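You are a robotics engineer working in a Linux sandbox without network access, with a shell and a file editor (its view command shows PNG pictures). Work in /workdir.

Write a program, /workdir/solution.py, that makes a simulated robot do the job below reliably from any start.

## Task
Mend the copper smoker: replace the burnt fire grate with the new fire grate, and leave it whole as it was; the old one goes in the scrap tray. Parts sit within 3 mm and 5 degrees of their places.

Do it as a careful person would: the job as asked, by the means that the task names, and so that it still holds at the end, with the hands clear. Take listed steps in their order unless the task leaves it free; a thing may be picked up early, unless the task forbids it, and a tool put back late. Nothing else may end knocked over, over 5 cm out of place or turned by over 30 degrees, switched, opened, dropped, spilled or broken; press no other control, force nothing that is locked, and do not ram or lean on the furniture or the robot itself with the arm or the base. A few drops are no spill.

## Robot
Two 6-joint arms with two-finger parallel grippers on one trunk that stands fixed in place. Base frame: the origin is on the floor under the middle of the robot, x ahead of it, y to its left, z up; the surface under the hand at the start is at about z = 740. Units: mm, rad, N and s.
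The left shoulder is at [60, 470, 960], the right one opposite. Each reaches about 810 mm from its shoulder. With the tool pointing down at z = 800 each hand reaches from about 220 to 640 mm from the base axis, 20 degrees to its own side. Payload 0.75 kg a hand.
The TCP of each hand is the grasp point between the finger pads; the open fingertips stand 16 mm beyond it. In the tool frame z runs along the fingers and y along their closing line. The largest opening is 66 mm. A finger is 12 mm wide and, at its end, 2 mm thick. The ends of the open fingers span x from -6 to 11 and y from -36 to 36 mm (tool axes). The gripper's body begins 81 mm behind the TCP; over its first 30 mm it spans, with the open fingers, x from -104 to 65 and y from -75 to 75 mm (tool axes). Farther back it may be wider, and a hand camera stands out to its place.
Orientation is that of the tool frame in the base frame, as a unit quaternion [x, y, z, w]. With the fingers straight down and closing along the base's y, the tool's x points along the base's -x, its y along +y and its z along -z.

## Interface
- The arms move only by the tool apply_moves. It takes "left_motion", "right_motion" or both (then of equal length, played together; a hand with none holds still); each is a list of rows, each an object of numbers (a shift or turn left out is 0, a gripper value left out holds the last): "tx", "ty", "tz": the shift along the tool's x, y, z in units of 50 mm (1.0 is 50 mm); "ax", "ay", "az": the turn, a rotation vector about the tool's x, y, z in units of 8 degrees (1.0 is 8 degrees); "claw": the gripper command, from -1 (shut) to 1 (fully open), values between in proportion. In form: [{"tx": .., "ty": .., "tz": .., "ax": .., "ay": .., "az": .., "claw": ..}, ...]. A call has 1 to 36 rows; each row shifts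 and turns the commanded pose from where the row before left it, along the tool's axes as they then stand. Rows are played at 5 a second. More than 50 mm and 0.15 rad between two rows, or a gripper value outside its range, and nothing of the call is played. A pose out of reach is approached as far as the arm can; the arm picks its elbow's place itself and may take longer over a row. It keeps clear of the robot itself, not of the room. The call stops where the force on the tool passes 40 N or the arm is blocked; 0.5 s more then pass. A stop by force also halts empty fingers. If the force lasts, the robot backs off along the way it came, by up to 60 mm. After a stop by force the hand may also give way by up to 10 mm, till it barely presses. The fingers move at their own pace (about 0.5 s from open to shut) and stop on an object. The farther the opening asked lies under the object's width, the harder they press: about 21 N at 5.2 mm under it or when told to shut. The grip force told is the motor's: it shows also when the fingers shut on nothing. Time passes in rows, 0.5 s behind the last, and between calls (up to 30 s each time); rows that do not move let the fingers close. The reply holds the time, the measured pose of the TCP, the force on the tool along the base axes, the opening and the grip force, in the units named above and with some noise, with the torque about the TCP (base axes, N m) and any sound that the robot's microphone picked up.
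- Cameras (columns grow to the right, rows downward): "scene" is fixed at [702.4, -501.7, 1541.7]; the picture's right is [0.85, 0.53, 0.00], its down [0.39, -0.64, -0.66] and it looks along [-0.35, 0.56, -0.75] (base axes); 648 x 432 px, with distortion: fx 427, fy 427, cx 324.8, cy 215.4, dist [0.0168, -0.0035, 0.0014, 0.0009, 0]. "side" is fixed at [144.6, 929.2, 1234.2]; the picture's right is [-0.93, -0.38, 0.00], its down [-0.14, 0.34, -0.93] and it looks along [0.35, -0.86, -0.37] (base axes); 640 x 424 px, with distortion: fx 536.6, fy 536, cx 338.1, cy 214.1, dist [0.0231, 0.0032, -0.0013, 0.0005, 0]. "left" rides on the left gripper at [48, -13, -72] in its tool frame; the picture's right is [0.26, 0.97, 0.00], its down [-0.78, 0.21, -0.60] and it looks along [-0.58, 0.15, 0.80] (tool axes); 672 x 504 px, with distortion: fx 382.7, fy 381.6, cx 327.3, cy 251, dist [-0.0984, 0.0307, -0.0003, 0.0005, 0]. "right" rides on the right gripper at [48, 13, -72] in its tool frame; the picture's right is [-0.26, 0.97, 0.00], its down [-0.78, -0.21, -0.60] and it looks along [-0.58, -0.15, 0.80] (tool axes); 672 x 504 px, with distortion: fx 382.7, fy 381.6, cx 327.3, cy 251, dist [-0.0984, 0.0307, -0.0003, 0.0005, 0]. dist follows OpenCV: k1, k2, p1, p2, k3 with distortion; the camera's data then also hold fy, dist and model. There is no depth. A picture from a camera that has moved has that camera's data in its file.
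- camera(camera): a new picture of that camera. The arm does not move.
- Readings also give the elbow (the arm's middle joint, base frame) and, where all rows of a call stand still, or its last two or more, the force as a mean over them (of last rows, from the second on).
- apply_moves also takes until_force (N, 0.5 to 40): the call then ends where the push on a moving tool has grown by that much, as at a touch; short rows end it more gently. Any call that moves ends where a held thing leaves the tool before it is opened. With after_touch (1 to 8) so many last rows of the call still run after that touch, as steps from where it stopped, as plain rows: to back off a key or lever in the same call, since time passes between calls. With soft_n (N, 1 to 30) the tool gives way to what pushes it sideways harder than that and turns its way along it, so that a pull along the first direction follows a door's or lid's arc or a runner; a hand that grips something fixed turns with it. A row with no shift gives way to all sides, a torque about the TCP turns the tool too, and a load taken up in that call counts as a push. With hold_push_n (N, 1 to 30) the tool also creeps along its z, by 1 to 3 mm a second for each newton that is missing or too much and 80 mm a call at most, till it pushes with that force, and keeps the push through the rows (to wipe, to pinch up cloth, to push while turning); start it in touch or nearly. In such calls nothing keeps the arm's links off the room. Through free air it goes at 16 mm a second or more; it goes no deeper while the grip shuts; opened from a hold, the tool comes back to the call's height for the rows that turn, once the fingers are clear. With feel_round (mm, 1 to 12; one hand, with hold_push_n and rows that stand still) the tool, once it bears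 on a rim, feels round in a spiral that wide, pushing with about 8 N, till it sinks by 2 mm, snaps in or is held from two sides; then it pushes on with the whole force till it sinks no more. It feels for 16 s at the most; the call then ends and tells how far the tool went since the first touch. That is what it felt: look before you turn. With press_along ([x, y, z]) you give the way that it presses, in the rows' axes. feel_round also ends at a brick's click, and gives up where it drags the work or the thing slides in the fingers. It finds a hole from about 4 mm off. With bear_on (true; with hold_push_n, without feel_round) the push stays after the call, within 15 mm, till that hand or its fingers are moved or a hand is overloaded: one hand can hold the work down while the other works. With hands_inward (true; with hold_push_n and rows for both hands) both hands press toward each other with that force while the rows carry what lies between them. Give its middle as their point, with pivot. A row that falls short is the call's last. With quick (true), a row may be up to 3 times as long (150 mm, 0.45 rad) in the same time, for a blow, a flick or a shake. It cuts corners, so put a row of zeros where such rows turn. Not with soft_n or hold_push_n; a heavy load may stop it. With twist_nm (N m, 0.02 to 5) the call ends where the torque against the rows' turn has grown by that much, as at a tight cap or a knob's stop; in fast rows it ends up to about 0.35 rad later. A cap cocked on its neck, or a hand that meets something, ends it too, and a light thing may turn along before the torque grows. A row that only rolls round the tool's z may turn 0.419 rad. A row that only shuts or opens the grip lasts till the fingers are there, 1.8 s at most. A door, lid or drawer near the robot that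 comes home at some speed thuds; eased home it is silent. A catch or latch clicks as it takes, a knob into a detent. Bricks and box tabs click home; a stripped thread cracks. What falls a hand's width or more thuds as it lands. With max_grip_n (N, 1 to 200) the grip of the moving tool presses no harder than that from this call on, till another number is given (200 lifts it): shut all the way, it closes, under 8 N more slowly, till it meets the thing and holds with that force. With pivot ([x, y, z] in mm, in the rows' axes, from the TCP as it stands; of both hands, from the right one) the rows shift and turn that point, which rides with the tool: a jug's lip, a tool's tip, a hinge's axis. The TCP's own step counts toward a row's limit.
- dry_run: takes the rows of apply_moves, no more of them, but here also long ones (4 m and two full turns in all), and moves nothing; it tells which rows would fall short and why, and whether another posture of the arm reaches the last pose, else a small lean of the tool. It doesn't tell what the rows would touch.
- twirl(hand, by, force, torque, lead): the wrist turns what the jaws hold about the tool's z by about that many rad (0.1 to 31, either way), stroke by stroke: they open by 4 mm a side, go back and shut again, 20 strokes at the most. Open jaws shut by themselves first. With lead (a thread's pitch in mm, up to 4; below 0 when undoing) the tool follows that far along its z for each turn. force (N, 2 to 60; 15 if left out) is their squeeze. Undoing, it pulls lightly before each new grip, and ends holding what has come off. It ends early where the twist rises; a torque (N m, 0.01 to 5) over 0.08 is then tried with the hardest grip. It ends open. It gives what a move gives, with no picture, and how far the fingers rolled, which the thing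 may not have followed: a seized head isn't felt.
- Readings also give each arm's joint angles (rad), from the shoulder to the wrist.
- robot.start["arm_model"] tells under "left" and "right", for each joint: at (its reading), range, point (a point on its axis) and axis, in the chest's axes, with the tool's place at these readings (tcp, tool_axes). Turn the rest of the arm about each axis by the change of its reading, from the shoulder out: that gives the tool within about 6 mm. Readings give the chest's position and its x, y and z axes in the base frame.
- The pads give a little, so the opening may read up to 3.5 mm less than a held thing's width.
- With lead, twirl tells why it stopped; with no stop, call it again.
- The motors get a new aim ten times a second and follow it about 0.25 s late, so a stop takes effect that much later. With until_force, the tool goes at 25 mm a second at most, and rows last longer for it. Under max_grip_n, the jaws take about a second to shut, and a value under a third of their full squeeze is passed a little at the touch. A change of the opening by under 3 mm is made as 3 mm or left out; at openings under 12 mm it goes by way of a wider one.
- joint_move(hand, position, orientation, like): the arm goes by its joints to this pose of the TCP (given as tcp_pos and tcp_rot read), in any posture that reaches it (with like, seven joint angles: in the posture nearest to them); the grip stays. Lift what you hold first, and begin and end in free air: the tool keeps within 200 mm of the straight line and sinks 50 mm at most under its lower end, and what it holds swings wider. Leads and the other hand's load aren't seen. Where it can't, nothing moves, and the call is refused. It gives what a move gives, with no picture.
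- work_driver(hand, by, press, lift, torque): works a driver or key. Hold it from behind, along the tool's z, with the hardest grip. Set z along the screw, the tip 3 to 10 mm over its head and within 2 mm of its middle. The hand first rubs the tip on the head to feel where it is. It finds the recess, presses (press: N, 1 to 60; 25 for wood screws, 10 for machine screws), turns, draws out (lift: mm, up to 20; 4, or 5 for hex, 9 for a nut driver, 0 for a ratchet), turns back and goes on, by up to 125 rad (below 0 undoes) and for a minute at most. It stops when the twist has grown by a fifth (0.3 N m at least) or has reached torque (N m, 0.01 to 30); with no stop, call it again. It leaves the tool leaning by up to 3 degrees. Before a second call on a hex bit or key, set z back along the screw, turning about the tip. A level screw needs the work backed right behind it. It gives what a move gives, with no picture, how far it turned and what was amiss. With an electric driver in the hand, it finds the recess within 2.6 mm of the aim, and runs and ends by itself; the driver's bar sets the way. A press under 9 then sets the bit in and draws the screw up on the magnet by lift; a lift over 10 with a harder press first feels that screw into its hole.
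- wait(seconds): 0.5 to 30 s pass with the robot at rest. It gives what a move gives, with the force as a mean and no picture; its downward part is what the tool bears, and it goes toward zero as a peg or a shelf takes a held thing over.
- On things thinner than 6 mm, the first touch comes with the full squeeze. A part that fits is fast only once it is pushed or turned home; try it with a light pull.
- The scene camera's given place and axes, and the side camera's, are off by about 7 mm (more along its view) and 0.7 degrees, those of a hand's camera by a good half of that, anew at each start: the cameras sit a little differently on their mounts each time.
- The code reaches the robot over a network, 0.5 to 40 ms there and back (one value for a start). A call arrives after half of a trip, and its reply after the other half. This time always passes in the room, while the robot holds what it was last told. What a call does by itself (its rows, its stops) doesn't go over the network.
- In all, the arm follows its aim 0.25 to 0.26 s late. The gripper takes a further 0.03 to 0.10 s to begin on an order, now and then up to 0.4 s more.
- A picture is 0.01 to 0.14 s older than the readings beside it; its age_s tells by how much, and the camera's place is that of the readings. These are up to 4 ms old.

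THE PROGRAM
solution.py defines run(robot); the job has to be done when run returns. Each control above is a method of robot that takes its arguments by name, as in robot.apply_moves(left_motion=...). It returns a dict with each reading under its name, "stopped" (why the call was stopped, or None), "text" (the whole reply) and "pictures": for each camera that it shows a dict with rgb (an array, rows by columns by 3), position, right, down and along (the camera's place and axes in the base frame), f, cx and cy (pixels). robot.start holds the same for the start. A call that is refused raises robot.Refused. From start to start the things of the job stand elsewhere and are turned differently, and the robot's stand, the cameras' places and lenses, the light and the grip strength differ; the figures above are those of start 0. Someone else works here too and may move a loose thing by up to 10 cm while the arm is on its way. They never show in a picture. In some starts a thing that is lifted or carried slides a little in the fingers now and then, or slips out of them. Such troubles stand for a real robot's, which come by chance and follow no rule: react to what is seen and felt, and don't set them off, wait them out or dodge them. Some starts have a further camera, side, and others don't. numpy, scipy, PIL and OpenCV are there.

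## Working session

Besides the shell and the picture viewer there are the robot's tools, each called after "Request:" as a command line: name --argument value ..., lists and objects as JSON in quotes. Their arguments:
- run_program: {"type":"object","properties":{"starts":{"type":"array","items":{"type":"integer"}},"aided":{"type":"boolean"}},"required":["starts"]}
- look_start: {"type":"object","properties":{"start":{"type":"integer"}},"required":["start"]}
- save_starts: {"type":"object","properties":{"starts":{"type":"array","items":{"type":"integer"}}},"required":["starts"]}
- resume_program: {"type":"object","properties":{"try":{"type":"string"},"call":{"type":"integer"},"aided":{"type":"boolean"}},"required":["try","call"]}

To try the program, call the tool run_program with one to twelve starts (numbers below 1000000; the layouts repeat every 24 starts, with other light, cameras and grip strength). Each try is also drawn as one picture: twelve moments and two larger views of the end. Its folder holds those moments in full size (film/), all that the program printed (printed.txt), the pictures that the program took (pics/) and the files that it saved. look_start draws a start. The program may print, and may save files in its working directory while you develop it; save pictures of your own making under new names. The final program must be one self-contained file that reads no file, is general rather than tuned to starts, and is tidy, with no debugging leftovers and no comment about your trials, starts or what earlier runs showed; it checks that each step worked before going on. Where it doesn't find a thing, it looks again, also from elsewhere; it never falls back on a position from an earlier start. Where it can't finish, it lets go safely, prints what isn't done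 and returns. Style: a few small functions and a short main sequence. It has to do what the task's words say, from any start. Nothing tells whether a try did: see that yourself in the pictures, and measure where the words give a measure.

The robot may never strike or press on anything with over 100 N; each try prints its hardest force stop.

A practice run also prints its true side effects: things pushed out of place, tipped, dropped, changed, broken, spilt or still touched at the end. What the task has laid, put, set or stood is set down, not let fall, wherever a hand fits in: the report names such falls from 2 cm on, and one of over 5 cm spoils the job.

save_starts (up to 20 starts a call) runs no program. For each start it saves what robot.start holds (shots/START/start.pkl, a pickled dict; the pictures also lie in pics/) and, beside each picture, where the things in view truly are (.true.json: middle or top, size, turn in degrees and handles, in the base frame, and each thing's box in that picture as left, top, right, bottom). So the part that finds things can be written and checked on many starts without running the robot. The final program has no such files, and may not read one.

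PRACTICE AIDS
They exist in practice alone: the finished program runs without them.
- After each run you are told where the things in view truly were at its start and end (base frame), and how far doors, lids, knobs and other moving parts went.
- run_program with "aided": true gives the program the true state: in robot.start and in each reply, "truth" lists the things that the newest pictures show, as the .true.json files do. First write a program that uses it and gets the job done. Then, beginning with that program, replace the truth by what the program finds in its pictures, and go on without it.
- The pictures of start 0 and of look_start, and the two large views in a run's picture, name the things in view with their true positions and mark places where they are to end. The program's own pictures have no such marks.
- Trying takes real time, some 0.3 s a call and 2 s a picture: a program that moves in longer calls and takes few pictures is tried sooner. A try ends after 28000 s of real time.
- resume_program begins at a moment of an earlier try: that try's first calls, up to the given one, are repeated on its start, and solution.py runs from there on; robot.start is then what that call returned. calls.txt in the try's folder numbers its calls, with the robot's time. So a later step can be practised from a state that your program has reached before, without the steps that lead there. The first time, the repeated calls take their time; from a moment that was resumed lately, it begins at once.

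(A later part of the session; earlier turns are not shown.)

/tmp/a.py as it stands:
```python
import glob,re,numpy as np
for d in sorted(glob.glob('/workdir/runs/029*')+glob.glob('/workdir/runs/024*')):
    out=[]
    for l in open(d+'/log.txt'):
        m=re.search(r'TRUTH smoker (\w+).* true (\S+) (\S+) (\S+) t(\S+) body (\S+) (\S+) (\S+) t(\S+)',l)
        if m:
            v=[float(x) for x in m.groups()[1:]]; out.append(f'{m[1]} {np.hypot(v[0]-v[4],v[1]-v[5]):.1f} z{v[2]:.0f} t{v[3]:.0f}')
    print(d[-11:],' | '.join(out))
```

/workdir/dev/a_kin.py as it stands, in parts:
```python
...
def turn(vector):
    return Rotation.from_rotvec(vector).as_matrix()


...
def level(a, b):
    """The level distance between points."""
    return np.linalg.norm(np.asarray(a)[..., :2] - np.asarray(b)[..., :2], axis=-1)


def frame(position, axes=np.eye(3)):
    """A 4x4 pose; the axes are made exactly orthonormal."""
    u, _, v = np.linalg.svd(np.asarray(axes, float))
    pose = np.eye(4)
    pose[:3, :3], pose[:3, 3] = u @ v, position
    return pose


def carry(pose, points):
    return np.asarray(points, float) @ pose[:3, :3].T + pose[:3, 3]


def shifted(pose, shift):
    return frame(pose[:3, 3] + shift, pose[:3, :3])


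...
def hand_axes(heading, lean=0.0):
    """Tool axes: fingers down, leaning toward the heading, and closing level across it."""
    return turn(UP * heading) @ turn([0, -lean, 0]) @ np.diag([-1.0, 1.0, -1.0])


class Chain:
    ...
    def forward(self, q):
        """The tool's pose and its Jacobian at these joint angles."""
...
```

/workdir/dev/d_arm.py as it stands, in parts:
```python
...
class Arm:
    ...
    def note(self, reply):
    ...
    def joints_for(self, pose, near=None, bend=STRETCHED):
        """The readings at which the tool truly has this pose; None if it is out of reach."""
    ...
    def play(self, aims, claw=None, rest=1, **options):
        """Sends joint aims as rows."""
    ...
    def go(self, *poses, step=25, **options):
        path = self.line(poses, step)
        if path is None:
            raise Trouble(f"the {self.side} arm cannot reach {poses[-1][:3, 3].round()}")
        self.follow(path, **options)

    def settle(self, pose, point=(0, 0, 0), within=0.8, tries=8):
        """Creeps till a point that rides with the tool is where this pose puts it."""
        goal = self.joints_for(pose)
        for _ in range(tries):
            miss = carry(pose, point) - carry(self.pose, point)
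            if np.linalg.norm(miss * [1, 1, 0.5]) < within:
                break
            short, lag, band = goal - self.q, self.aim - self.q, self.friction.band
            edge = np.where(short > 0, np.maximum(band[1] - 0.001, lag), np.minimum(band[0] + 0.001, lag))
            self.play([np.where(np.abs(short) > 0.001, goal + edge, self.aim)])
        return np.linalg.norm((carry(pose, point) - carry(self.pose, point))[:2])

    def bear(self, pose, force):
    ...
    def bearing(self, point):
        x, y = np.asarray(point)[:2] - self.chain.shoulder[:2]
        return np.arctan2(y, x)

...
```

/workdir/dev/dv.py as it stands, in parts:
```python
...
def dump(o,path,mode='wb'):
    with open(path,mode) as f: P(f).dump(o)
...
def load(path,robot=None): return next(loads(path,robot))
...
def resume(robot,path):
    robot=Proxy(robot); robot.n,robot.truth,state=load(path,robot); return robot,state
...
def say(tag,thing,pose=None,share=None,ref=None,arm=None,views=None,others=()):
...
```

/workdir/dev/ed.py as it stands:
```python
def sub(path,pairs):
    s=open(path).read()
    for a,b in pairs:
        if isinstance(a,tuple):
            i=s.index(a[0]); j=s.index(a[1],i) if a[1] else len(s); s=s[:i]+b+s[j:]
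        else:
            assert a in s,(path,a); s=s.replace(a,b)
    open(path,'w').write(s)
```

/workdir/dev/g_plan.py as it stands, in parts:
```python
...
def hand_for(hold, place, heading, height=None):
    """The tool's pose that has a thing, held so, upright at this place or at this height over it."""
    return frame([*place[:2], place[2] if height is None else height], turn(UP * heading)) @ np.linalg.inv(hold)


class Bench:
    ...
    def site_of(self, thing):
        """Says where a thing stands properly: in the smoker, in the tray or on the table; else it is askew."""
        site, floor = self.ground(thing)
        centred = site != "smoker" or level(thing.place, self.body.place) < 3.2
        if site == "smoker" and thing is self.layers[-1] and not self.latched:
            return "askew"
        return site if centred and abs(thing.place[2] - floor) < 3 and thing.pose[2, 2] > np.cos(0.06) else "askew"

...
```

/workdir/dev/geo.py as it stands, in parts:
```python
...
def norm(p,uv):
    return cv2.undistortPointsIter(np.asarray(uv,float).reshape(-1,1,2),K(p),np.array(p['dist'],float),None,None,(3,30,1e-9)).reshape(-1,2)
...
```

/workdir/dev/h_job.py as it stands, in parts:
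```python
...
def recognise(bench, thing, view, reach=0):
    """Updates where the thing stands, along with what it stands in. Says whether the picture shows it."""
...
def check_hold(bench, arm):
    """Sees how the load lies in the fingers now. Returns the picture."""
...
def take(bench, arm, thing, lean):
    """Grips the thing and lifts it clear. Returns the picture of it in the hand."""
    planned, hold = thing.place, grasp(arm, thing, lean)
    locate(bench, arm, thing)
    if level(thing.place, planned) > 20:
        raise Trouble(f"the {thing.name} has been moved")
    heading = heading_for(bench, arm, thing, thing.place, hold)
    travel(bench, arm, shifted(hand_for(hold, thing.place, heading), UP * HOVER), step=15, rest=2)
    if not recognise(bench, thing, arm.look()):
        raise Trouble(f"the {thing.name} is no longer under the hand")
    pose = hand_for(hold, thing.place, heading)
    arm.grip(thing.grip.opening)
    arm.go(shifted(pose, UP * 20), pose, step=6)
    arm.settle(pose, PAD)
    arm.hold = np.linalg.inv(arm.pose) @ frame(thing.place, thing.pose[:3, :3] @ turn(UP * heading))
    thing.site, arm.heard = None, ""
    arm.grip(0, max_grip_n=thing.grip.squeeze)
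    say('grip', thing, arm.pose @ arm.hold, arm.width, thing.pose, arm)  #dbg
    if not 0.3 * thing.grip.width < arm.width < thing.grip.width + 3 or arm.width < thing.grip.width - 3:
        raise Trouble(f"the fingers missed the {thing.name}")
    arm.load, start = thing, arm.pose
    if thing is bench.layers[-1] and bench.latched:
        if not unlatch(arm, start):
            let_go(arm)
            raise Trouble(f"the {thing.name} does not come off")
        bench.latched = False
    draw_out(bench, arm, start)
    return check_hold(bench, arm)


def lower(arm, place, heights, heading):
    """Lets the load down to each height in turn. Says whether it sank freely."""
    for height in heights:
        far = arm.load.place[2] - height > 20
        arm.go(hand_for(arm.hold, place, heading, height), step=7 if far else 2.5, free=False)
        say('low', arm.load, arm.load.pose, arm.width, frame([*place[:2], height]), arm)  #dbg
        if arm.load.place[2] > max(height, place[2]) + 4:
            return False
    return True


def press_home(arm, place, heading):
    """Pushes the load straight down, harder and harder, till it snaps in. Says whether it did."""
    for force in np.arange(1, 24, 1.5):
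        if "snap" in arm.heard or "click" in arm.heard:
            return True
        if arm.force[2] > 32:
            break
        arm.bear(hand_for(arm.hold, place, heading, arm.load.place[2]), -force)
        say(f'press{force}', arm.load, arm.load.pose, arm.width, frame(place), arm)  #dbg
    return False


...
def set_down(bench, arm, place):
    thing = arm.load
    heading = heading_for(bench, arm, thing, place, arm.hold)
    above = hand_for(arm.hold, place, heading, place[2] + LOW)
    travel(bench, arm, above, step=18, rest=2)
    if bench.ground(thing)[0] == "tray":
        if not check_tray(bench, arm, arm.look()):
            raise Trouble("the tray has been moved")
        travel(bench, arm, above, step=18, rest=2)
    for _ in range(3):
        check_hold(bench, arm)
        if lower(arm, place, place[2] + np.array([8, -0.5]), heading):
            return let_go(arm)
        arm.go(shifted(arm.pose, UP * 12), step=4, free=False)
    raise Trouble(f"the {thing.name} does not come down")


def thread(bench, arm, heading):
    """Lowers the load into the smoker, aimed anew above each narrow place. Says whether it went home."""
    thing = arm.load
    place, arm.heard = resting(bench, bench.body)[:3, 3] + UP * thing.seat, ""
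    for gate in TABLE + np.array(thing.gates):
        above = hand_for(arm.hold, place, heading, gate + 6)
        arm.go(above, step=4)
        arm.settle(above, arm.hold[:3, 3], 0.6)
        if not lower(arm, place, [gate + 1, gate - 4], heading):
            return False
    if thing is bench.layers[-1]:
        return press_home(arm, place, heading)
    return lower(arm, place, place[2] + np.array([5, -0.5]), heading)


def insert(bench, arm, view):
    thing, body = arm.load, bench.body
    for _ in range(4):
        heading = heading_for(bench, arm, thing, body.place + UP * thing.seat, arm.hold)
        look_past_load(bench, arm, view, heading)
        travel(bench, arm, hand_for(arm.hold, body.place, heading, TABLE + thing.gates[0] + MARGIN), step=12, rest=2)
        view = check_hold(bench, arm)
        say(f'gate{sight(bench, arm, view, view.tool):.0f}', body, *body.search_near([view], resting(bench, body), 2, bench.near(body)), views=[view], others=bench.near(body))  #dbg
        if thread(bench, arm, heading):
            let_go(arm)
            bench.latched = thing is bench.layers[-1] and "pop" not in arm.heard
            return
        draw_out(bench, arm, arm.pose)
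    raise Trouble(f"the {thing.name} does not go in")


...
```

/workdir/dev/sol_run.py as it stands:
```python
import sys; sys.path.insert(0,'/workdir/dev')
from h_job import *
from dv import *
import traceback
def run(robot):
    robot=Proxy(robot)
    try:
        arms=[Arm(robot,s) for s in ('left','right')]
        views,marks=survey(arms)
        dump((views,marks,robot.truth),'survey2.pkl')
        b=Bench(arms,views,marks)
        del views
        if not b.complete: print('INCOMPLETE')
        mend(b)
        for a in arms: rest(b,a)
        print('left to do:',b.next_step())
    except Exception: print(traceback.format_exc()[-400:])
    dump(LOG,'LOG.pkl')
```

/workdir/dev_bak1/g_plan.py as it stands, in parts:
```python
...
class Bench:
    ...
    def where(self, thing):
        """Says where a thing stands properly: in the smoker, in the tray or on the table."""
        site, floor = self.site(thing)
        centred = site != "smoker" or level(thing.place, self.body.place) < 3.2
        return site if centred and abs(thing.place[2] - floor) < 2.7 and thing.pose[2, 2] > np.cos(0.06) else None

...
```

```bash
cd /workdir; cat > solution.py <<'E'
import sys; sys.path.insert(0,'/workdir/dev')
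from h_job import *
from dv import *
import traceback
def miss_of(arm,pose,pt): return carry(pose,pt)-carry(arm.pose,pt)
def A(arm,pose,pt):
    goal=arm.joints_for(pose)
    short, lag, band = goal - arm.q, arm.aim - arm.q, arm.friction.band
    edge = np.where(short > 0, np.maximum(band[1] - 0.001, lag), np.minimum(band[0] + 0.001, lag))
    arm.play([np.where(np.abs(short) > 0.001, goal + edge, arm.aim)])
def dq_of(arm,pose,pt,cost):
    now,J=arm.chain.forward(arm.q); lever=now[:3,:3]@pt
    Jp=(J[:3]+np.cross(J[3:].T,lever).T)*np.array([1,1,.3])[:,None]
    return np.linalg.solve(Jp.T@Jp+np.diag(np.square(cost)),Jp.T@(miss_of(arm,pose,pt)*[1,1,.3]))
def C(arm,pose,pt):
    dq=dq_of(arm,pose,pt,[30,60,30,3000,3000,3000]); mid,w=arm.friction.state.T
    push=arm.q+mid+np.where(np.abs(dq)>0.0005,dq+np.sign(dq)*w,0)
    arm.play([push]*3+[arm.q+dq+mid])
def D(arm,pose,pt,first=[True]):
    mid,w=arm.friction.state.T
    if first[0]: base=arm.joints_for(pose)+mid
    else: base=arm.aim+dq_of(arm,pose,pt,[30,60,30,3000,60,3000])
    first[0]=False
    arm.play([base+w*a*(-1)**k for k,a in enumerate(np.linspace(1.5,0.5,8)) for _ in range(2)]+[base])
def E(arm,pose,pt,first=[True]):
    mid,w=arm.friction.state.T
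    if first[0]: base=arm.joints_for(pose)+mid
    else: base=arm.aim+dq_of(arm,pose,pt,[30,60,30,3000,60,3000])
    first[0]=False
    arm.play([base+w*a*(-1)**k for k,a in enumerate(np.linspace(2.5,0.5,14))]+[base])
def run(robot):
    try:
        robot,(b,_)=resume(robot,'/workdir/runs/029_start45/ck52.pkl')
        arm=b.arms[0]; pt=np.array([0,0,135.]); rng=np.random.default_rng(1); R={}
        for k in range(10):
            place=np.r_[rng.uniform([300,120],[430,260]),1050]; pose=frame(place,hand_axes(arm.bearing(place)))
            for f in (A,C,D,E):
                D.__defaults__[0][0]=E.__defaults__[0][0]=True
                arm.go(shifted(pose,np.r_[rng.uniform(-60,60,2),15]),step=25); arm.go(shifted(pose,UP*12),step=12,rest=2); arm.go(pose,step=4)
                es=[miss_of(arm,pose,pt)]
                for _ in range(3): f(arm,pose,pt); es.append(miss_of(arm,pose,pt))
                robot.wait(seconds=2); arm.note(robot.last); es.append(miss_of(arm,pose,pt))
                low=shifted(pose,-UP*8); arm.go(low,step=2.5,free=False); es.append(miss_of(arm,low,pt))
                R.setdefault(f.__name__,[]).append(np.array(es)@turn(UP*arm.bearing(place)))
        dump(R,'R.pkl')
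        for k,v in R.items():
            v=np.array(v); print(k,'rms radial',np.sqrt((v[...,0]**2).mean(0)),'tang',np.sqrt((v[...,1]**2).mean(0)),'z',np.sqrt((v[...,2]**2).mean(0)),'mean rad',v[...,0].mean(0))
    except Exception: print(traceback.format_exc()[-600:])
E
```

```text
(no output)
```

Request:
resume_program --try "029_start45" --call 52

```text
start 45: the program ran to its end; ended at 157 s after 28 calls; force stops 0; side effects: none; picture: runs/031_start45/film.png
truly, at the start (base frame, mm): copper smoker middle [453.0, 227.0, 807.0], turned 10.0 degrees; new fire grate middle [481.0, 65.0, 810.0], turned 37.0 degrees; smoker funnel top middle [419.0, 221.0, 905.0], turned 10.0 degrees; scrap tray top [395.0, -151.0, 744.0], turned -124.0 degrees; scrap tray middle [395.0, -151.0, 757.0], turned -124.0 degrees
truly, at the end (base frame, mm): copper smoker middle [453.0, 227.0, 807.0], turned 10.0 degrees; new fire grate middle [481.0, 65.0, 810.0], turned 37.0 degrees; smoker funnel top middle [419.0, 221.0, 905.0], turned 10.0 degrees; scrap tray top [395.0, -151.0, 744.0], turned -124.0 degrees; scrap tray middle [395.0, -151.0, 757.0], turned -124.0 degrees
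~~~~~^^^^^^^^^^^^^^^^^^^^^^^^^^^^^^^^^^^^^^^^^^^^^^^^^^^^^^^^^^^^^^^^^^^^^^^^^
  File "/workdir/dev/d_arm.py", line 125, in play
    self.note(self.robot.apply_moves(**{self.side + "_motion": rows}, **options))
              ~~~~~~~~~~~~~~~~~~~~~~^^^^^^^^^^^^^^^^^^^^^^^^^^^^^^^^^^^^^^^^^^^^
  File "/workdir/dev/dv.py", line 14, in g
    r=f(**k)
    return self._answer()
           ~~~~~~~~~~~~^^
Refused: row 2 steps farther than a row can; nothing moved
```

```bash
cd /workdir; sed -i 's/np.linspace(2.5,0.5,14)/np.linspace(1.8,0.6,14)/' solution.py
```

```text
(no output)
```

Request:
resume_program --try "029_start45" --call 52

```text
start 45: the program ran to its end; ended at 785 s after 320 calls; force stops 0; side effects: none; picture: runs/032_start45/film.png
truly, at the start (base frame, mm): copper smoker middle [453.0, 227.0, 807.0], turned 10.0 degrees; new fire grate middle [481.0, 65.0, 810.0], turned 37.0 degrees; smoker funnel top middle [419.0, 221.0, 905.0], turned 10.0 degrees; scrap tray top [395.0, -151.0, 744.0], turned -124.0 degrees; scrap tray middle [395.0, -151.0, 757.0], turned -124.0 degrees
truly, at the end (base frame, mm): copper smoker middle [453.0, 227.0, 807.0], turned 10.0 degrees; new fire grate middle [481.0, 65.0, 810.0], turned 37.0 degrees; smoker funnel top middle [419.0, 221.0, 905.0], turned 10.0 degrees; scrap tray top [395.0, -151.0, 744.0], turned -124.0 degrees; scrap tray middle [395.0, -151.0, 757.0], turned -124.0 degrees
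A rms radial [0.53 0.8  0.72 0.97 1.14 0.63] tang [0.76 0.81 0.89 0.94 0.95 0.65] z [1.16 0.85 0.82 0.7  0.96 1.36] mean rad [-0.13 -0.03  0.05  0.13 -0.28 -0.01]
C rms radial [0.84 0.92 1.22 0.83 0.49 0.65] tang [0.67 0.8  0.79 0.71 0.68 0.9 ] z [0.98 1.3  1.54 1.66 1.5  1.03] mean rad [-0.6   0.61 -0.74  0.06  0.05  0.07]
D rms radial [0.69 1.15 0.71 0.64 0.74 0.82] tang [0.61 1.34 0.84 0.66 0.63 0.74] z [1.5  1.93 0.8  1.03 1.   1.08] mean rad [-0.29 -0.81  0.48 -0.16 -0.16 -0.52]
E rms radial [0.87 0.68 0.84 0.39 0.5  0.65] tang [0.77 1.34 0.35 0.57 0.48 1.02] z [0.8  1.6  0.98 0.66 0.63 1.19] mean rad [-0.   -0.04  0.05  0.02 -0.02  0.18]
```

```bash
cd /workdir; cp dev/sol_run.py solution.py; grep -h "^gate" runs/029*/log.txt runs/024*/log.txt | awk '{print $1,$NF}' | tr '\n' ' '; cd dev; cat > /tmp/e.py <<'E'
from ed import sub
sub('h_job.py',[(('def lower(','def press_home'),'''def lower(arm, place, heading, height, slack=4):
    """Lets the load down to this height; a long way begins with a short trial. Says whether it sank freely."""
    now = arm.load.place[2]
    for stop, step in [(now - 10, 2.5), (height, 7)] if now - height > 25 else [(height, 2.5)]:
        arm.go(hand_for(arm.hold, place, heading, stop), step=step, free=False)
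        say('low', arm.load, arm.load.pose, arm.width, frame([*place[:2], stop]), arm)  #dbg
        if arm.load.place[2] > stop + slack:
            return False
    return True


'''),
('if lower(arm, place, place[2] + np.array([8, -0.5]), heading):','if lower(arm, place, heading, place[2] + 8) and lower(arm, place, heading, place[2]):'),
(('def thread(','def insert('),'''def line_up(bench, arm, heading, height):
    """Centres the load over the smoker at this height, by a picture that shows both."""
    if arm.load.place[2] < height - 2:
        arm.go(shifted(arm.pose, UP * (height + 2 - arm.load.place[2])), step=3, free=False)
    recognise(bench, bench.body, check_hold(bench, arm))
    above = hand_for(arm.hold, bench.body.place, heading, height - 2)
    arm.go(above, step=2, free=False)
    arm.settle(above, arm.hold[:3, 3])


def sink(bench, arm, heading, above, below, aside):
    """Lowers the load from one height to the other, again and again till it ends centred. Says whether it got down."""
    for _ in range(3):
        line_up(bench, arm, heading, above)
        down = lower(arm, bench.body.place, heading, below, 3.2)
        if down and level(arm.load.place, bench.body.place) < aside:
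            break
    return down


def thread(bench, arm, heading):
    """Lowers the load into the smoker, aimed anew above each narrow place. Says whether it went home."""
    thing, arm.heard = arm.load, ""
    stages = [(gate + 7, gate - 5, 2.5) for gate in TABLE + np.array(thing.gates)]
    if thing is not bench.layers[-1]:
        stages.append((TABLE + thing.seat + 7, TABLE + thing.seat + 1, 1.3))
    for above, below, aside in stages:
        if not (lower(arm, bench.body.place, heading, min(above, arm.load.place[2])) and sink(bench, arm, heading, above, below, aside)):
            return False
    return thing is not bench.layers[-1] or press_home(arm, bench.body.place, heading)


'''),
(("        say(f'gate{sight","        if thread("),''),
('< 3.2','< 3.2') if 0 else ('arm.settle(pose, PAD)','arm.settle(pose, PAD)')])
sub('d_arm.py',[('within=0.8, tries=8','within=1.0, tries=4'),('''        return np.linalg.norm((carry(pose, point) - carry(self.pose, point))[:2])
''','')])
sub('g_plan.py',[('level(thing.place, self.body.place) < 3.2','level(thing.place, self.body.place) < 2.9')])
E
/workdir/py /tmp/e.py
```

```text
gate0 0.00 gate67 0.76 gate59 0.88 gate58 0.88 gate1 0.03 gate25 0.63 gate62 0.74 gate39 0.92 gate34 0.92 gate0 0.00 gate15 0.37 gate60 0.97 gate36 0.92 gate24 0.77 gate0 0.00 gate0 0.03 gate1 0.03 gate58 0.96 gate37 0.97 gate29 0.73 gate0 0.00 gate24 0.61 gate66 0.75 gate58 0.83 gate51 0.90 gate0 0.00 gate0 0.00 gate61 0.71 gate41 0.86 gate28 0.93 gate0 0.00 gate14 0.40 gate64 0.97 gate60 1.00 gate56 0.95 gate1 0.07 gate20 0.50 gate59 0.95 gate41 0.95 gate35 0.94 gate0 0.00 gate13 0.37 gate63 0.72 gate34 0.91 gate26 0.73 gate0 0.00 gate17 0.52 gate63 0.76 gate44 0.91 gate39 0.97 gate0 0.00 
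```

Request:
run_program --starts '[48,49,50,51,52,53,54,55]' --aided true

```text
start 48: the program ran to its end; ended at 759 s after 411 calls; force stops 0; side effects: none; picture: runs/033_start48/film.png
truly, at the start (base frame, mm): copper smoker middle [449.0, 131.0, 807.0], turned -14.0 degrees; new fire grate middle [640.0, 37.0, 810.0], turned -177.0 degrees; smoker funnel top middle [417.0, 139.0, 905.0], turned -14.0 degrees; scrap tray top [436.0, -190.0, 744.0], turned -81.0 degrees; smoker leaflet middle [669.0, 363.0, 873.0], turned -88.0 degrees; scrap tray middle [436.0, -190.0, 757.0], turned -81.0 degrees
truly, at the end (base frame, mm): copper smoker middle [449.0, 131.0, 807.0], turned -14.0 degrees; new fire grate middle [418.0, 140.0, 814.0], turned -157.0 degrees; fuel cartridge middle [415.0, 138.0, 829.0], turned -14.0 degrees; spark screen middle [417.0, 139.0, 898.0], turned -14.0 degrees; smoker funnel top middle [417.0, 139.0, 905.0], turned -14.0 degrees; burnt fire grate middle [436.0, -189.0, 814.0], turned -56.0 degrees; scrap tray top [436.0, -190.0, 744.0], turned -81.0 degrees; smoker leaflet middle [669.0, 363.0, 873.0], turned -88.0 degrees; scrap tray middle [436.0, -190.0, 757.0], turned -81.0 degrees
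left to do: None

start 49: the program ran to its end; ended at 738 s after 420 calls; force stops 0; side effects: none; picture: runs/033_start49/film.png
truly, at the start (base frame, mm): copper smoker middle [465.0, 276.0, 807.0], turned -37.0 degrees; new fire grate middle [363.0, 82.0, 810.0], turned 118.0 degrees; smoker funnel top middle [438.0, 296.0, 905.0], turned -37.0 degrees; scrap tray top [488.0, -165.0, 744.0], turned -54.0 degrees; scrap tray middle [488.0, -165.0, 757.0], turned -54.0 degrees; smoker leaflet middle [684.0, 472.0, 873.0], turned -89.0 degrees
truly, at the end (base frame, mm): copper smoker middle [460.0, 280.0, 807.0], turned -38.0 degrees; new fire grate middle [433.0, 301.0, 814.0], turned 140.0 degrees; fuel cartridge middle [433.0, 303.0, 829.0], turned -39.0 degrees; spark screen middle [434.0, 301.0, 898.0], turned -38.0 degrees; smoker funnel top middle [433.0, 300.0, 905.0], turned -38.0 degrees; burnt fire grate middle [488.0, -168.0, 814.0], turned -113.0 degrees; scrap tray top [488.0, -165.0, 744.0], turned -54.0 degrees; smoker leaflet middle [684.0, 472.0, 873.0], turned -89.0 degrees; scrap tray middle [488.0, -165.0, 757.0], turned -54.0 degrees
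Mishap: the new grate is no longer under the hand
Mishap: the new grate has been moved
left to do: None

start 50: the program ran to its end; ended at 744 s after 417 calls; force stops 0; side effects: none; picture: runs/033_start50/film.png
truly, at the start (base frame, mm): copper smoker middle [356.0, 168.0, 807.0], turned 46.0 degrees; new fire grate middle [578.0, 206.0, 810.0], turned -117.0 degrees; spark screen middle [333.0, 144.0, 898.0], turned 46.0 degrees; smoker funnel top middle [333.0, 144.0, 905.0], turned 46.0 degrees; scrap tray top [384.0, -133.0, 744.0], turned -77.0 degrees; scrap tray middle [384.0, -133.0, 757.0], turned -77.0 degrees
truly, at the end (base frame, mm): copper smoker middle [356.0, 168.0, 807.0], turned 46.0 degrees; new fire grate middle [332.0, 144.0, 814.0], turned -146.0 degrees; fuel cartridge middle [334.0, 143.0, 829.0], turned 46.0 degrees; spark screen middle [333.0, 144.0, 898.0], turned 47.0 degrees; smoker funnel top middle [333.0, 144.0, 905.0], turned 47.0 degrees; burnt fire grate middle [388.0, -130.0, 814.0], turned 8.0 degrees; scrap tray top [384.0, -132.0, 744.0], turned -77.0 degrees; smoker leaflet middle [613.0, 603.0, 873.0], turned -83.0 degrees; scrap tray middle [384.0, -132.0, 757.0], turned -77.0 degrees
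Mishap: the new grate is no longer under the hand
Mishap: the new grate has been moved
left to do: None

start 51: the program ran to its end; ended at 808 s after 454 calls; force stops 0; side effects: none; picture: runs/033_start51/film.png
truly, at the start (base frame, mm): copper smoker middle [405.0, 123.0, 807.0], turned -14.0 degrees; new fire grate middle [388.0, -60.0, 810.0], turned -149.0 degrees; fuel cartridge middle [372.0, 131.0, 829.0], turned -14.0 degrees; spark screen middle [372.0, 131.0, 898.0], turned -14.0 degrees; smoker funnel top middle [372.0, 131.0, 905.0], turned -14.0 degrees; scrap tray top [540.0, -308.0, 744.0], turned -73.0 degrees; smoker leaflet middle [693.0, 230.0, 873.0], turned -98.0 degrees; scrap tray middle [540.0, -308.0, 757.0], turned -73.0 degrees
truly, at the end (base frame, mm): copper smoker middle [404.0, 125.0, 807.0], turned -14.0 degrees; new fire grate middle [370.0, 132.0, 814.0], turned -114.0 degrees; fuel cartridge middle [371.0, 135.0, 829.0], turned -13.0 degrees; spark screen middle [371.0, 133.0, 898.0], turned -12.0 degrees; smoker funnel top middle [371.0, 133.0, 905.0], turned -13.0 degrees; burnt fire grate middle [546.0, -307.0, 814.0], turned -82.0 degrees; scrap tray top [540.0, -308.0, 744.0], turned -73.0 degrees; scrap tray middle [540.0, -308.0, 757.0], turned -73.0 degrees
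left to do: None

start 52: the program ran to its end; ended at 913 s after 627 calls; force stops 0; side effects: cs pot is still touched; picture: runs/033_start52/film.png
truly, at the start (base frame, mm): copper smoker middle [406.0, 158.0, 807.0], turned 0.0 degrees; new fire grate middle [424.0, -2.0, 810.0], turned 3.0 degrees; spark screen middle [373.0, 158.0, 898.0], turned 0.0 degrees; smoker funnel top middle [373.0, 158.0, 905.0], turned 0.0 degrees; scrap tray top [433.0, -273.0, 744.0], turned -98.0 degrees; scrap tray middle [433.0, -273.0, 757.0], turned -98.0 degrees
truly, at the end (base frame, mm): copper smoker middle [258.0, 288.0, 807.0], turned -2.0 degrees; new fire grate middle [424.0, -2.0, 810.0], turned 3.0 degrees; steel fire liner middle [225.0, 291.0, 820.0], turned 1.0 degrees; fuel cartridge middle [222.0, 291.0, 829.0], turned 22.0 degrees; spark screen middle [221.0, 293.0, 898.0], turned 35.0 degrees; smoker funnel top middle [225.0, 289.0, 905.0], turned -2.0 degrees; scrap tray top [433.0, -273.0, 744.0], turned -98.0 degrees; scrap tray middle [433.0, -273.0, 757.0], turned -98.0 degrees; smoker leaflet middle [676.0, 449.0, 873.0], turned -86.0 degrees
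INCOMPLETE
Mishap: the funnel top does not come off
Mishap: the funnel top does not come off
Mishap: the funnel top does not come off
Mishap: the funnel top does not come off
Mishap: the funnel top does not come off
Mishap: the funnel top does not come off
Mishap: the funnel top does not come off
Mishap: the funnel top does not come off
Mishap: the funnel top does not come off
Mishap: the funnel top does not come off
Mishap: the funnel top does not come off
Mishap: the funnel top does not come off
Mishap: the funnel top does not come off
Mishap: the funnel top does not come off
Mishap: the funnel top does not come off
left to do: (<e_part.Thing object at 0x7faeafb5ef10>, 'table')

start 53: the program ran to its end; ended at 738 s after 395 calls; force stops 0; side effects: none; picture: runs/033_start53/film.png
truly, at the start (base frame, mm): copper smoker middle [342.0, 122.0, 807.0], turned -51.0 degrees; new fire grate middle [500.0, 194.0, 810.0], turned -69.0 degrees; fuel cartridge middle [320.0, 148.0, 829.0], turned -51.0 degrees; spark screen middle [320.0, 148.0, 898.0], turned -51.0 degrees; smoker funnel top middle [320.0, 148.0, 905.0], turned -51.0 degrees; scrap tray top [538.0, -242.0, 744.0], turned -118.0 degrees; smoker leaflet middle [602.0, 491.0, 873.0], turned -87.0 degrees; scrap tray middle [538.0, -242.0, 757.0], turned -118.0 degrees
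truly, at the end (base frame, mm): copper smoker middle [339.0, 124.0, 807.0], turned -50.0 degrees; new fire grate middle [319.0, 150.0, 814.0], turned -88.0 degrees; fuel cartridge middle [318.0, 149.0, 829.0], turned -50.0 degrees; spark screen middle [317.0, 151.0, 898.0], turned -50.0 degrees; smoker funnel top middle [318.0, 150.0, 905.0], turned -50.0 degrees; burnt fire grate middle [543.0, -244.0, 814.0], turned -112.0 degrees; scrap tray top [538.0, -242.0, 744.0], turned -118.0 degrees; smoker leaflet middle [602.0, 491.0, 873.0], turned -87.0 degrees; scrap tray middle [538.0, -242.0, 757.0], turned -118.0 degrees
Mishap: the fuel cartridge is no longer under the hand
Mishap: the fuel cartridge is no longer under the hand
left to do: None

start 54: the program ran to its end; ended at 732 s after 394 calls; force stops 0; side effects: none; picture: runs/033_start54/film.png
truly, at the start (base frame, mm): copper smoker middle [399.0, 133.0, 807.0], turned -38.0 degrees; new fire grate middle [490.0, -107.0, 810.0], turned 9.0 degrees; fuel cartridge middle [373.0, 153.0, 829.0], turned -38.0 degrees; spark screen middle [373.0, 153.0, 898.0], turned -38.0 degrees; smoker funnel top middle [373.0, 153.0, 905.0], turned -38.0 degrees; scrap tray top [489.0, -317.0, 744.0], turned -63.0 degrees
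truly, at the end (base frame, mm): copper smoker middle [396.0, 134.0, 807.0], turned -39.0 degrees; new fire grate middle [370.0, 154.0, 814.0], turned 55.0 degrees; fuel cartridge middle [370.0, 155.0, 829.0], turned -38.0 degrees; spark screen middle [371.0, 155.0, 898.0], turned -35.0 degrees; smoker funnel top middle [370.0, 155.0, 905.0], turned -38.0 degrees; burnt fire grate middle [491.0, -318.0, 814.0], turned -100.0 degrees; scrap tray top [489.0, -317.0, 744.0], turned -63.0 degrees; scrap tray middle [489.0, -317.0, 757.0], turned -63.0 degrees; smoker leaflet middle [710.0, 322.0, 873.0], turned -94.0 degrees
left to do: None

start 55: the program ran to its end; ended at 874 s after 495 calls; force stops 0; side effects: none; picture: runs/033_start55/film.png
truly, at the start (base frame, mm): copper smoker middle [476.0, 207.0, 807.0], turned -8.0 degrees; new fire grate middle [586.0, -99.0, 810.0], turned 134.0 degrees; smoker funnel top middle [443.0, 211.0, 905.0], turned -8.0 degrees; scrap tray top [391.0, -289.0, 744.0], turned -76.0 degrees; scrap tray middle [391.0, -289.0, 757.0], turned -76.0 degrees
truly, at the end (base frame, mm): copper smoker middle [474.0, 208.0, 807.0], turned -9.0 degrees; new fire grate middle [442.0, 212.0, 814.0], turned -168.0 degrees; fuel cartridge middle [441.0, 214.0, 829.0], turned -8.0 degrees; spark screen middle [440.0, 213.0, 898.0], turned -8.0 degrees; smoker funnel top middle [441.0, 213.0, 905.0], turned -8.0 degrees; burnt fire grate middle [395.0, -290.0, 814.0], turned -74.0 degrees; scrap tray top [391.0, -289.0, 744.0], turned -76.0 degrees; scrap tray middle [391.0, -289.0, 757.0], turned -76.0 degrees
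Mishap: the right hand cannot hold the new grate at [583. -96. 739.]
Mishap: the new grate does not come down
Mishap: the new grate does not come down
Mishap: the new grate does not come down
left to do: None
```

```bash
cd /workdir; sed -i 's/029\*/033*/; s/+glob.glob(.\/workdir\/runs\/024\*.)//' /tmp/a.py; cp /tmp/a.py offs.py; sed -i "s/'\/workdir\/runs\/033\*'/f'\/workdir\/runs\/{sys.argv[1]}*'/; s/^import glob/import sys,glob/" offs.py; python3 offs.py 033; head -34 runs/033_start52/log.txt | cut -c1-110; grep -n -B12 -A3 "MISHAP" runs/033_start55/log.txt | cut -c1-120 | head -50
```

```text
033_start48 new 1.7 z744 t0 | lin 0.5 z764 t0 | fue 1.9 z764 t0 | spa 0.5 z884 t0 | fun 0.5 z848 t0
033_start49 new 0.7 z744 t0 | lin 1.6 z764 t0 | fue 2.5 z764 t0 | spa 0.6 z884 t0 | fun 0.8 z848 t0
033_start50 new 0.7 z744 t0 | lin 3.0 z764 t0 | fue 1.6 z764 t0 | spa 0.3 z884 t0 | fun 0.3 z848 t0
033_start51 new 1.9 z744 t0 | lin 0.5 z764 t0 | fue 2.0 z764 t0 | spa 0.5 z884 t0 | fun 0.5 z848 t0
033_start52 
033_start53 new 0.6 z744 t0 | lin 1.5 z764 t0 | fue 0.9 z764 t0 | spa 1.4 z884 t0 | fun 0.6 z848 t0
033_start54 new 0.7 z744 t0 | lin 0.6 z764 t0 | fue 0.7 z764 t0 | spa 1.5 z884 t0 | fun 0.1 z848 t0
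033_start55 new 1.6 z744 t0 | lin 1.4 z764 t0 | fue 0.8 z764 t0 | spa 0.9 z884 t0 | fun 0.2 z848 t0
CK 52 smo
PLAN left 0 [340. 360. 740.] fun
rec fun @380.0 156.8 846.4 d(0.4 -0.3 -1.6) t(-0.1 0.1) 0.78
 + smo @379.3 157.0 740.0 d(-0.2 -0.1 -0.0) t(-0.0 -0.0) 0.63
rec fun @379.8 156.9 847.1 d(-0.1 0.1 0.6) t(-0.0 0.0) 0.72
 + smo @379.3 157.0 740.0 d(0.0 0.0 0.0) t(0.0 0.0) 0.00
grip fun @379.8 156.8 846.6 d(-0.0 -0.1 -0.4) t(-0.2 0.0) 23.80 F(-3.1 1.4 5.4) n60 
pull fun @382.3 154.8 955.5 d(-0.1 -0.0 -0.2) t(-0.1 0.1) 23.80 F(2.2 -4.7 -2.2) n61 
pull fun @382.3 154.8 955.6 d(-0.1 -0.0 -0.1) t(-0.1 0.1) 23.80 F(0.1 -0.5 -7.8) n62 
pull fun @381.8 155.6 955.7 d(-0.6 0.8 -0.0) t(-0.3 0.2) 23.80 F(-1.9 2.3 -9.3) n63 
pull fun @381.7 156.3 956.2 d(-0.7 1.5 0.5) t(-0.4 0.3) 23.80 F(-3.8 3.5 -9.9) n64 
pull fun @382.0 156.6 956.3 d(-0.4 1.8 0.5) t(-0.3 0.4) 23.80 F(2.6 -4.5 -5.5) n65 
pull fun @382.2 156.7 956.3 d(-0.2 1.9 0.6) t(-0.2 0.4) 23.80 F(-0.8 1.4 -9.0) n66 
pull fun @382.0 156.2 956.1 d(-0.4 1.4 0.4) t(-0.2 0.3) 23.80 F(0.9 -0.9 15.2) n67 
pull fun @381.9 156.2 956.3 d(-0.5 1.4 0.6) t(-0.3 0.2) 23.80 F(-5.7 6.1 -10.1) n68 
pull fun @381.7 156.5 956.6 d(-0.7 1.7 0.9) t(-0.4 0.3) 23.80 F(-6.5 6.2 -10.8) n69 
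pull fun @381.9 156.5 956.7 d(-0.5 1.7 0.9) t(-0.3 0.4) 23.80 F(-1.7 2.3 -9.5) n70 
pull fun @382.0 156.5 956.8 d(-0.4 1.7 1.0) t(-0.3 0.4) 23.80 F(-2.7 3.0 -10.2) n71 
pull fun @382.1 156.5 957.0 d(-0.3 1.7 1.2) t(-0.4 0.4) 23.80 F(-4.0 4.2 -9.7) n72 
pull fun @382.4 156.5 957.0 d(-0.0 1.7 1.3) t(-0.2 0.4) 23.80 F(1.7 -2.7 -5.5) n73 
pull fun @381.8 156.5 956.7 d(-0.6 1.7 1.0) t(-0.3 0.2) 23.80 F(0.9 -1.5 15.7) n74 
pull fun @381.4 156.2 956.8 d(-1.0 1.4 1.1) t(-0.6 0.7) 23.80 F(-5.1 6.0 -3.0) n75 
pull fun @379.9 156.2 957.9 d(-2.6 1.3 2.2) t(-1.0 0.9) 23.80 F(-0.9 1.0 -11.3) n76 
pull fun @380.3 157.4 959.9 d(-2.2 2.6 4.1) t(-1.4 1.0) 23.80 F(-3.8 3.1 -11.7) n77 
pull fun @379.2 156.5 962.1 d(-3.3 1.7 6.4) t(-1.4 1.0) 23.80 F(-3.4 4.0 -12.8) n78 
pull fun @380.0 155.9 966.2 d(-2.5 1.1 10.5) t(-1.4 1.1) 23.80 F(-3.5 4.1 -14.1) n79 
pull fun @379.6 157.2 967.7 d(-2.8 2.4 12.0) t(-1.5 1.4) 23.80 F(1.9 -0.3 -10.3) n80 
pull fun @380.2 156.3 972.8 d(-2.2 1.5 17.1) t(-1.5 1.4) 23.80 F(3.2 -2.8 -8.8) n81 
pull fun @380.1 156.2 975.7 d(-2.3 1.4 20.0) t(-1.5 1.5) 23.80 F(4.4 -3.5 -8.6) n82 
pull fun @381.4 156.3 964.0 d(-1.0 1.5 8.3) t(0.3 -0.4) 23.80 F(1.0 -4.1 13.0) n83 
MISHAP the funnel top does not come off smo
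rec fun @383.6 152.8 846.1 d(4.2 -4.7 -1.9) t(0.0 -0.0) 0.10
WIDE fun @359.1 172.9 847.4 d(-20.3 15.4 -0.6) t(0.0 -0.0) 0.76
 + smo @359.0 172.4 740.0 d(0.0 0.0 0.0) t(0.0 0.0) 0.00
75-hold bur @299.8 -7.0 771.4 d(-0.2 0.3 -1.3) t(0.9 1.4) 0.75 F(-1.0 -2.0 -6.2) n175 
76-tray 0.17 of 0.29 bur
77-hold bur @392.4 -288.4 790.1 d(-0.1 0.1 -0.1) t(-0.1 -0.1) 0.59 F(0.4 0.0 1.4) n179 
78-low bur @393.5 -288.0 781.7 d(1.5 0.0 1.7) t(-0.3 -0.0) 12.60 F(1.2 0.1 3.8) n180 
79-low bur @393.0 -286.8 754.0 d(1.0 1.2 2.0) t(-0.4 -0.1) 12.60 F(1.7 0.7 3.5) n181 
80-low bur @392.8 -286.7 745.7 d(0.8 1.3 1.7) t(-0.4 -0.1) 12.60 F(1.8 2.6 4.0) n182 
81-rec bur @392.6 -287.2 745.4 d(-0.2 -0.5 -0.3) t(0.0 0.1) 0.71
82-tray 0.45 of 0.62 bur
83-TRUTH tray bur F(6.4 3.6 -1.6) n187  true 395.0 -290.0 744.0 t0 body 440.9 213.2 740.0 t0 me 392.6 -287.2 745.4
84-CK 187 smo
85-PLAN right 18 [300.   0. 740.] new
86-rec new @583.1 -96.0 739.3 d(0.8 -0.4 -0.6) t(0.1 0.1) 0.75
87:MISHAP the right hand cannot hold the new grate at [583. -96. 739.] smo
88-CK 191 smo
89-PLAN right 24 [300.   0. 740.] new
90-rec new @582.3 -96.2 740.5 d(-0.8 -0.2 1.2) t(0.0 0.0) 0.78
91-rec new @582.3 -96.5 740.7 d(0.0 -0.3 0.1) t(-0.0 0.1) 0.75
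92-grip new @582.2 -96.3 740.8 d(-0.1 0.2 0.1) t(0.0 0.1) 12.60 F(-15.0 -11.6 0.7) n199 
93-hold new @578.7 -98.7 772.2 d(0.3 1.2 0.5) t(1.0 0.7) 0.70 F(-1.9 -1.7 -5.8) n202 
94-hold new @300.3 -2.3 779.0 d(0.1 -0.2 0.1) t(-0.1 0.6) 0.67 F(5.8 10.6 -2.6) n204 
95-low new @300.9 2.0 773.1 d(0.9 2.0 3.9) t(-0.4 -0.4) 12.60 F(1.3 3.7 2.6) n205 
96-low new @299.5 2.6 752.1 d(-0.5 2.6 4.1) t(0.0 -0.5) 12.60 F(-1.1 -0.6 1.9) n206 
97-hold new @297.7 -0.2 758.3 d(-0.1 -0.0 0.0) t(0.6 0.4) 0.64 F(-1.0 -0.9 -7.5) n208 
98-low new @301.4 1.9 754.5 d(1.4 1.9 6.5) t(-0.3 -0.5) 12.60 F(0.8 2.2 3.0) n209 
99-hold new @299.8 -1.1 760.3 d(-0.0 -0.0 0.1) t(0.2 0.2) 0.66 F(-1.4 -1.0 -6.9) n211 
100-low new @300.9 2.1 754.0 d(0.9 2.1 6.0) t(-0.2 -0.5) 12.60 F(1.7 1.9 3.4) n212 
101:MISHAP the new grate does not come down smo
102-hold new @296.2 -4.8 778.8 d(0.0 -0.1 0.0) t(0.7 1.1) 0.67 F(0.3 1.3 -1.0) n217 
103-hold new @299.8 -139.6 784.3 d(-0.1 0.0 -0.0) t(-0.1 0.2) 0.72 F(4.9 8.3 -1.4) n219 
104-low new @301.2 -138.5 779.2 d(1.2 1.5 4.8) t(-0.4 -0.6) 12.60 F(0.5 2.5 4.3) n220 
105-hold new @299.7 -139.4 789.5 d(0.1 0.1 -0.1) t(-0.2 -0.5) 0.70 F(-1.0 0.0 -7.6) n222 
106-low new @299.3 -140.0 782.4 d(-0.7 0.0 2.9) t(0.0 -0.3) 12.60 F(-0.3 -0.8 2.8) n223 
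107-low new @300.2 -137.9 752.7 d(0.2 2.1 4.7) t(-0.1 -0.4) 12.60 F(1.5 2.5 4.2) n224 
108-hold new @299.1 -138.7 763.7 d(0.1 -0.0 -0.0) t(0.0 -0.2) 0.76 F(0.0 0.0 -7.8) n226 
109-low new @301.0 -138.0 752.3 d(1.0 2.0 4.3) t(-0.4 -0.7) 12.60 F(1.4 0.9 3.5) n227 
110:MISHAP the new grate does not come down smo
111-hold new @297.9 -140.9 783.4 d(-0.1 -0.0 0.0) t(0.2 -0.3) 0.75 F(3.9 3.7 -1.4) n232 
112-hold new @298.6 -140.3 786.2 d(0.0 0.1 -0.1) t(0.2 -0.1) 0.72 F(-3.7 -5.1 -3.4) n234 
113-low new @300.6 -139.8 780.7 d(0.6 0.2 4.1) t(-0.3 -0.3) 12.60 F(1.9 -0.4 3.6) n235 
114-hold new @300.3 -141.0 791.7 d(0.0 -0.0 -0.0) t(-0.3 -0.1) 0.72 F(0.0 -0.7 -7.3) n237 
115-low new @300.8 -139.6 787.3 d(0.8 0.4 5.4) t(-0.4 -0.4) 12.60 F(0.7 0.7 3.6) n238 
116-hold new @300.0 -140.2 798.5 d(0.1 0.0 -0.0) t(-0.3 -0.2) 0.73 F(0.1 0.0 -8.0) n240 
117-low new @300.7 -139.0 793.7 d(0.7 1.0 5.3) t(-0.5 -0.6) 12.60 F(0.7 0.8 3.7) n241 
118:MISHAP the new grate does not come down smo
119-hold new @301.0 -139.9 804.5 d(-0.0 0.0 -0.0) t(-0.5 -0.4) 0.74 F(2.3 2.1 -4.0) n244 
120-hold new @302.5 -139.1 789.5 d(0.1 -0.0 -0.0) t(-0.6 -0.3) 0.73 F(0.9 0.3 2.6) n246 
121-low new @298.5 -141.1 780.4 d(-1.5 -1.1 0.7) t(0.0 -0.0) 12.60 F(1.1 0.8 4.0) n247 
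```

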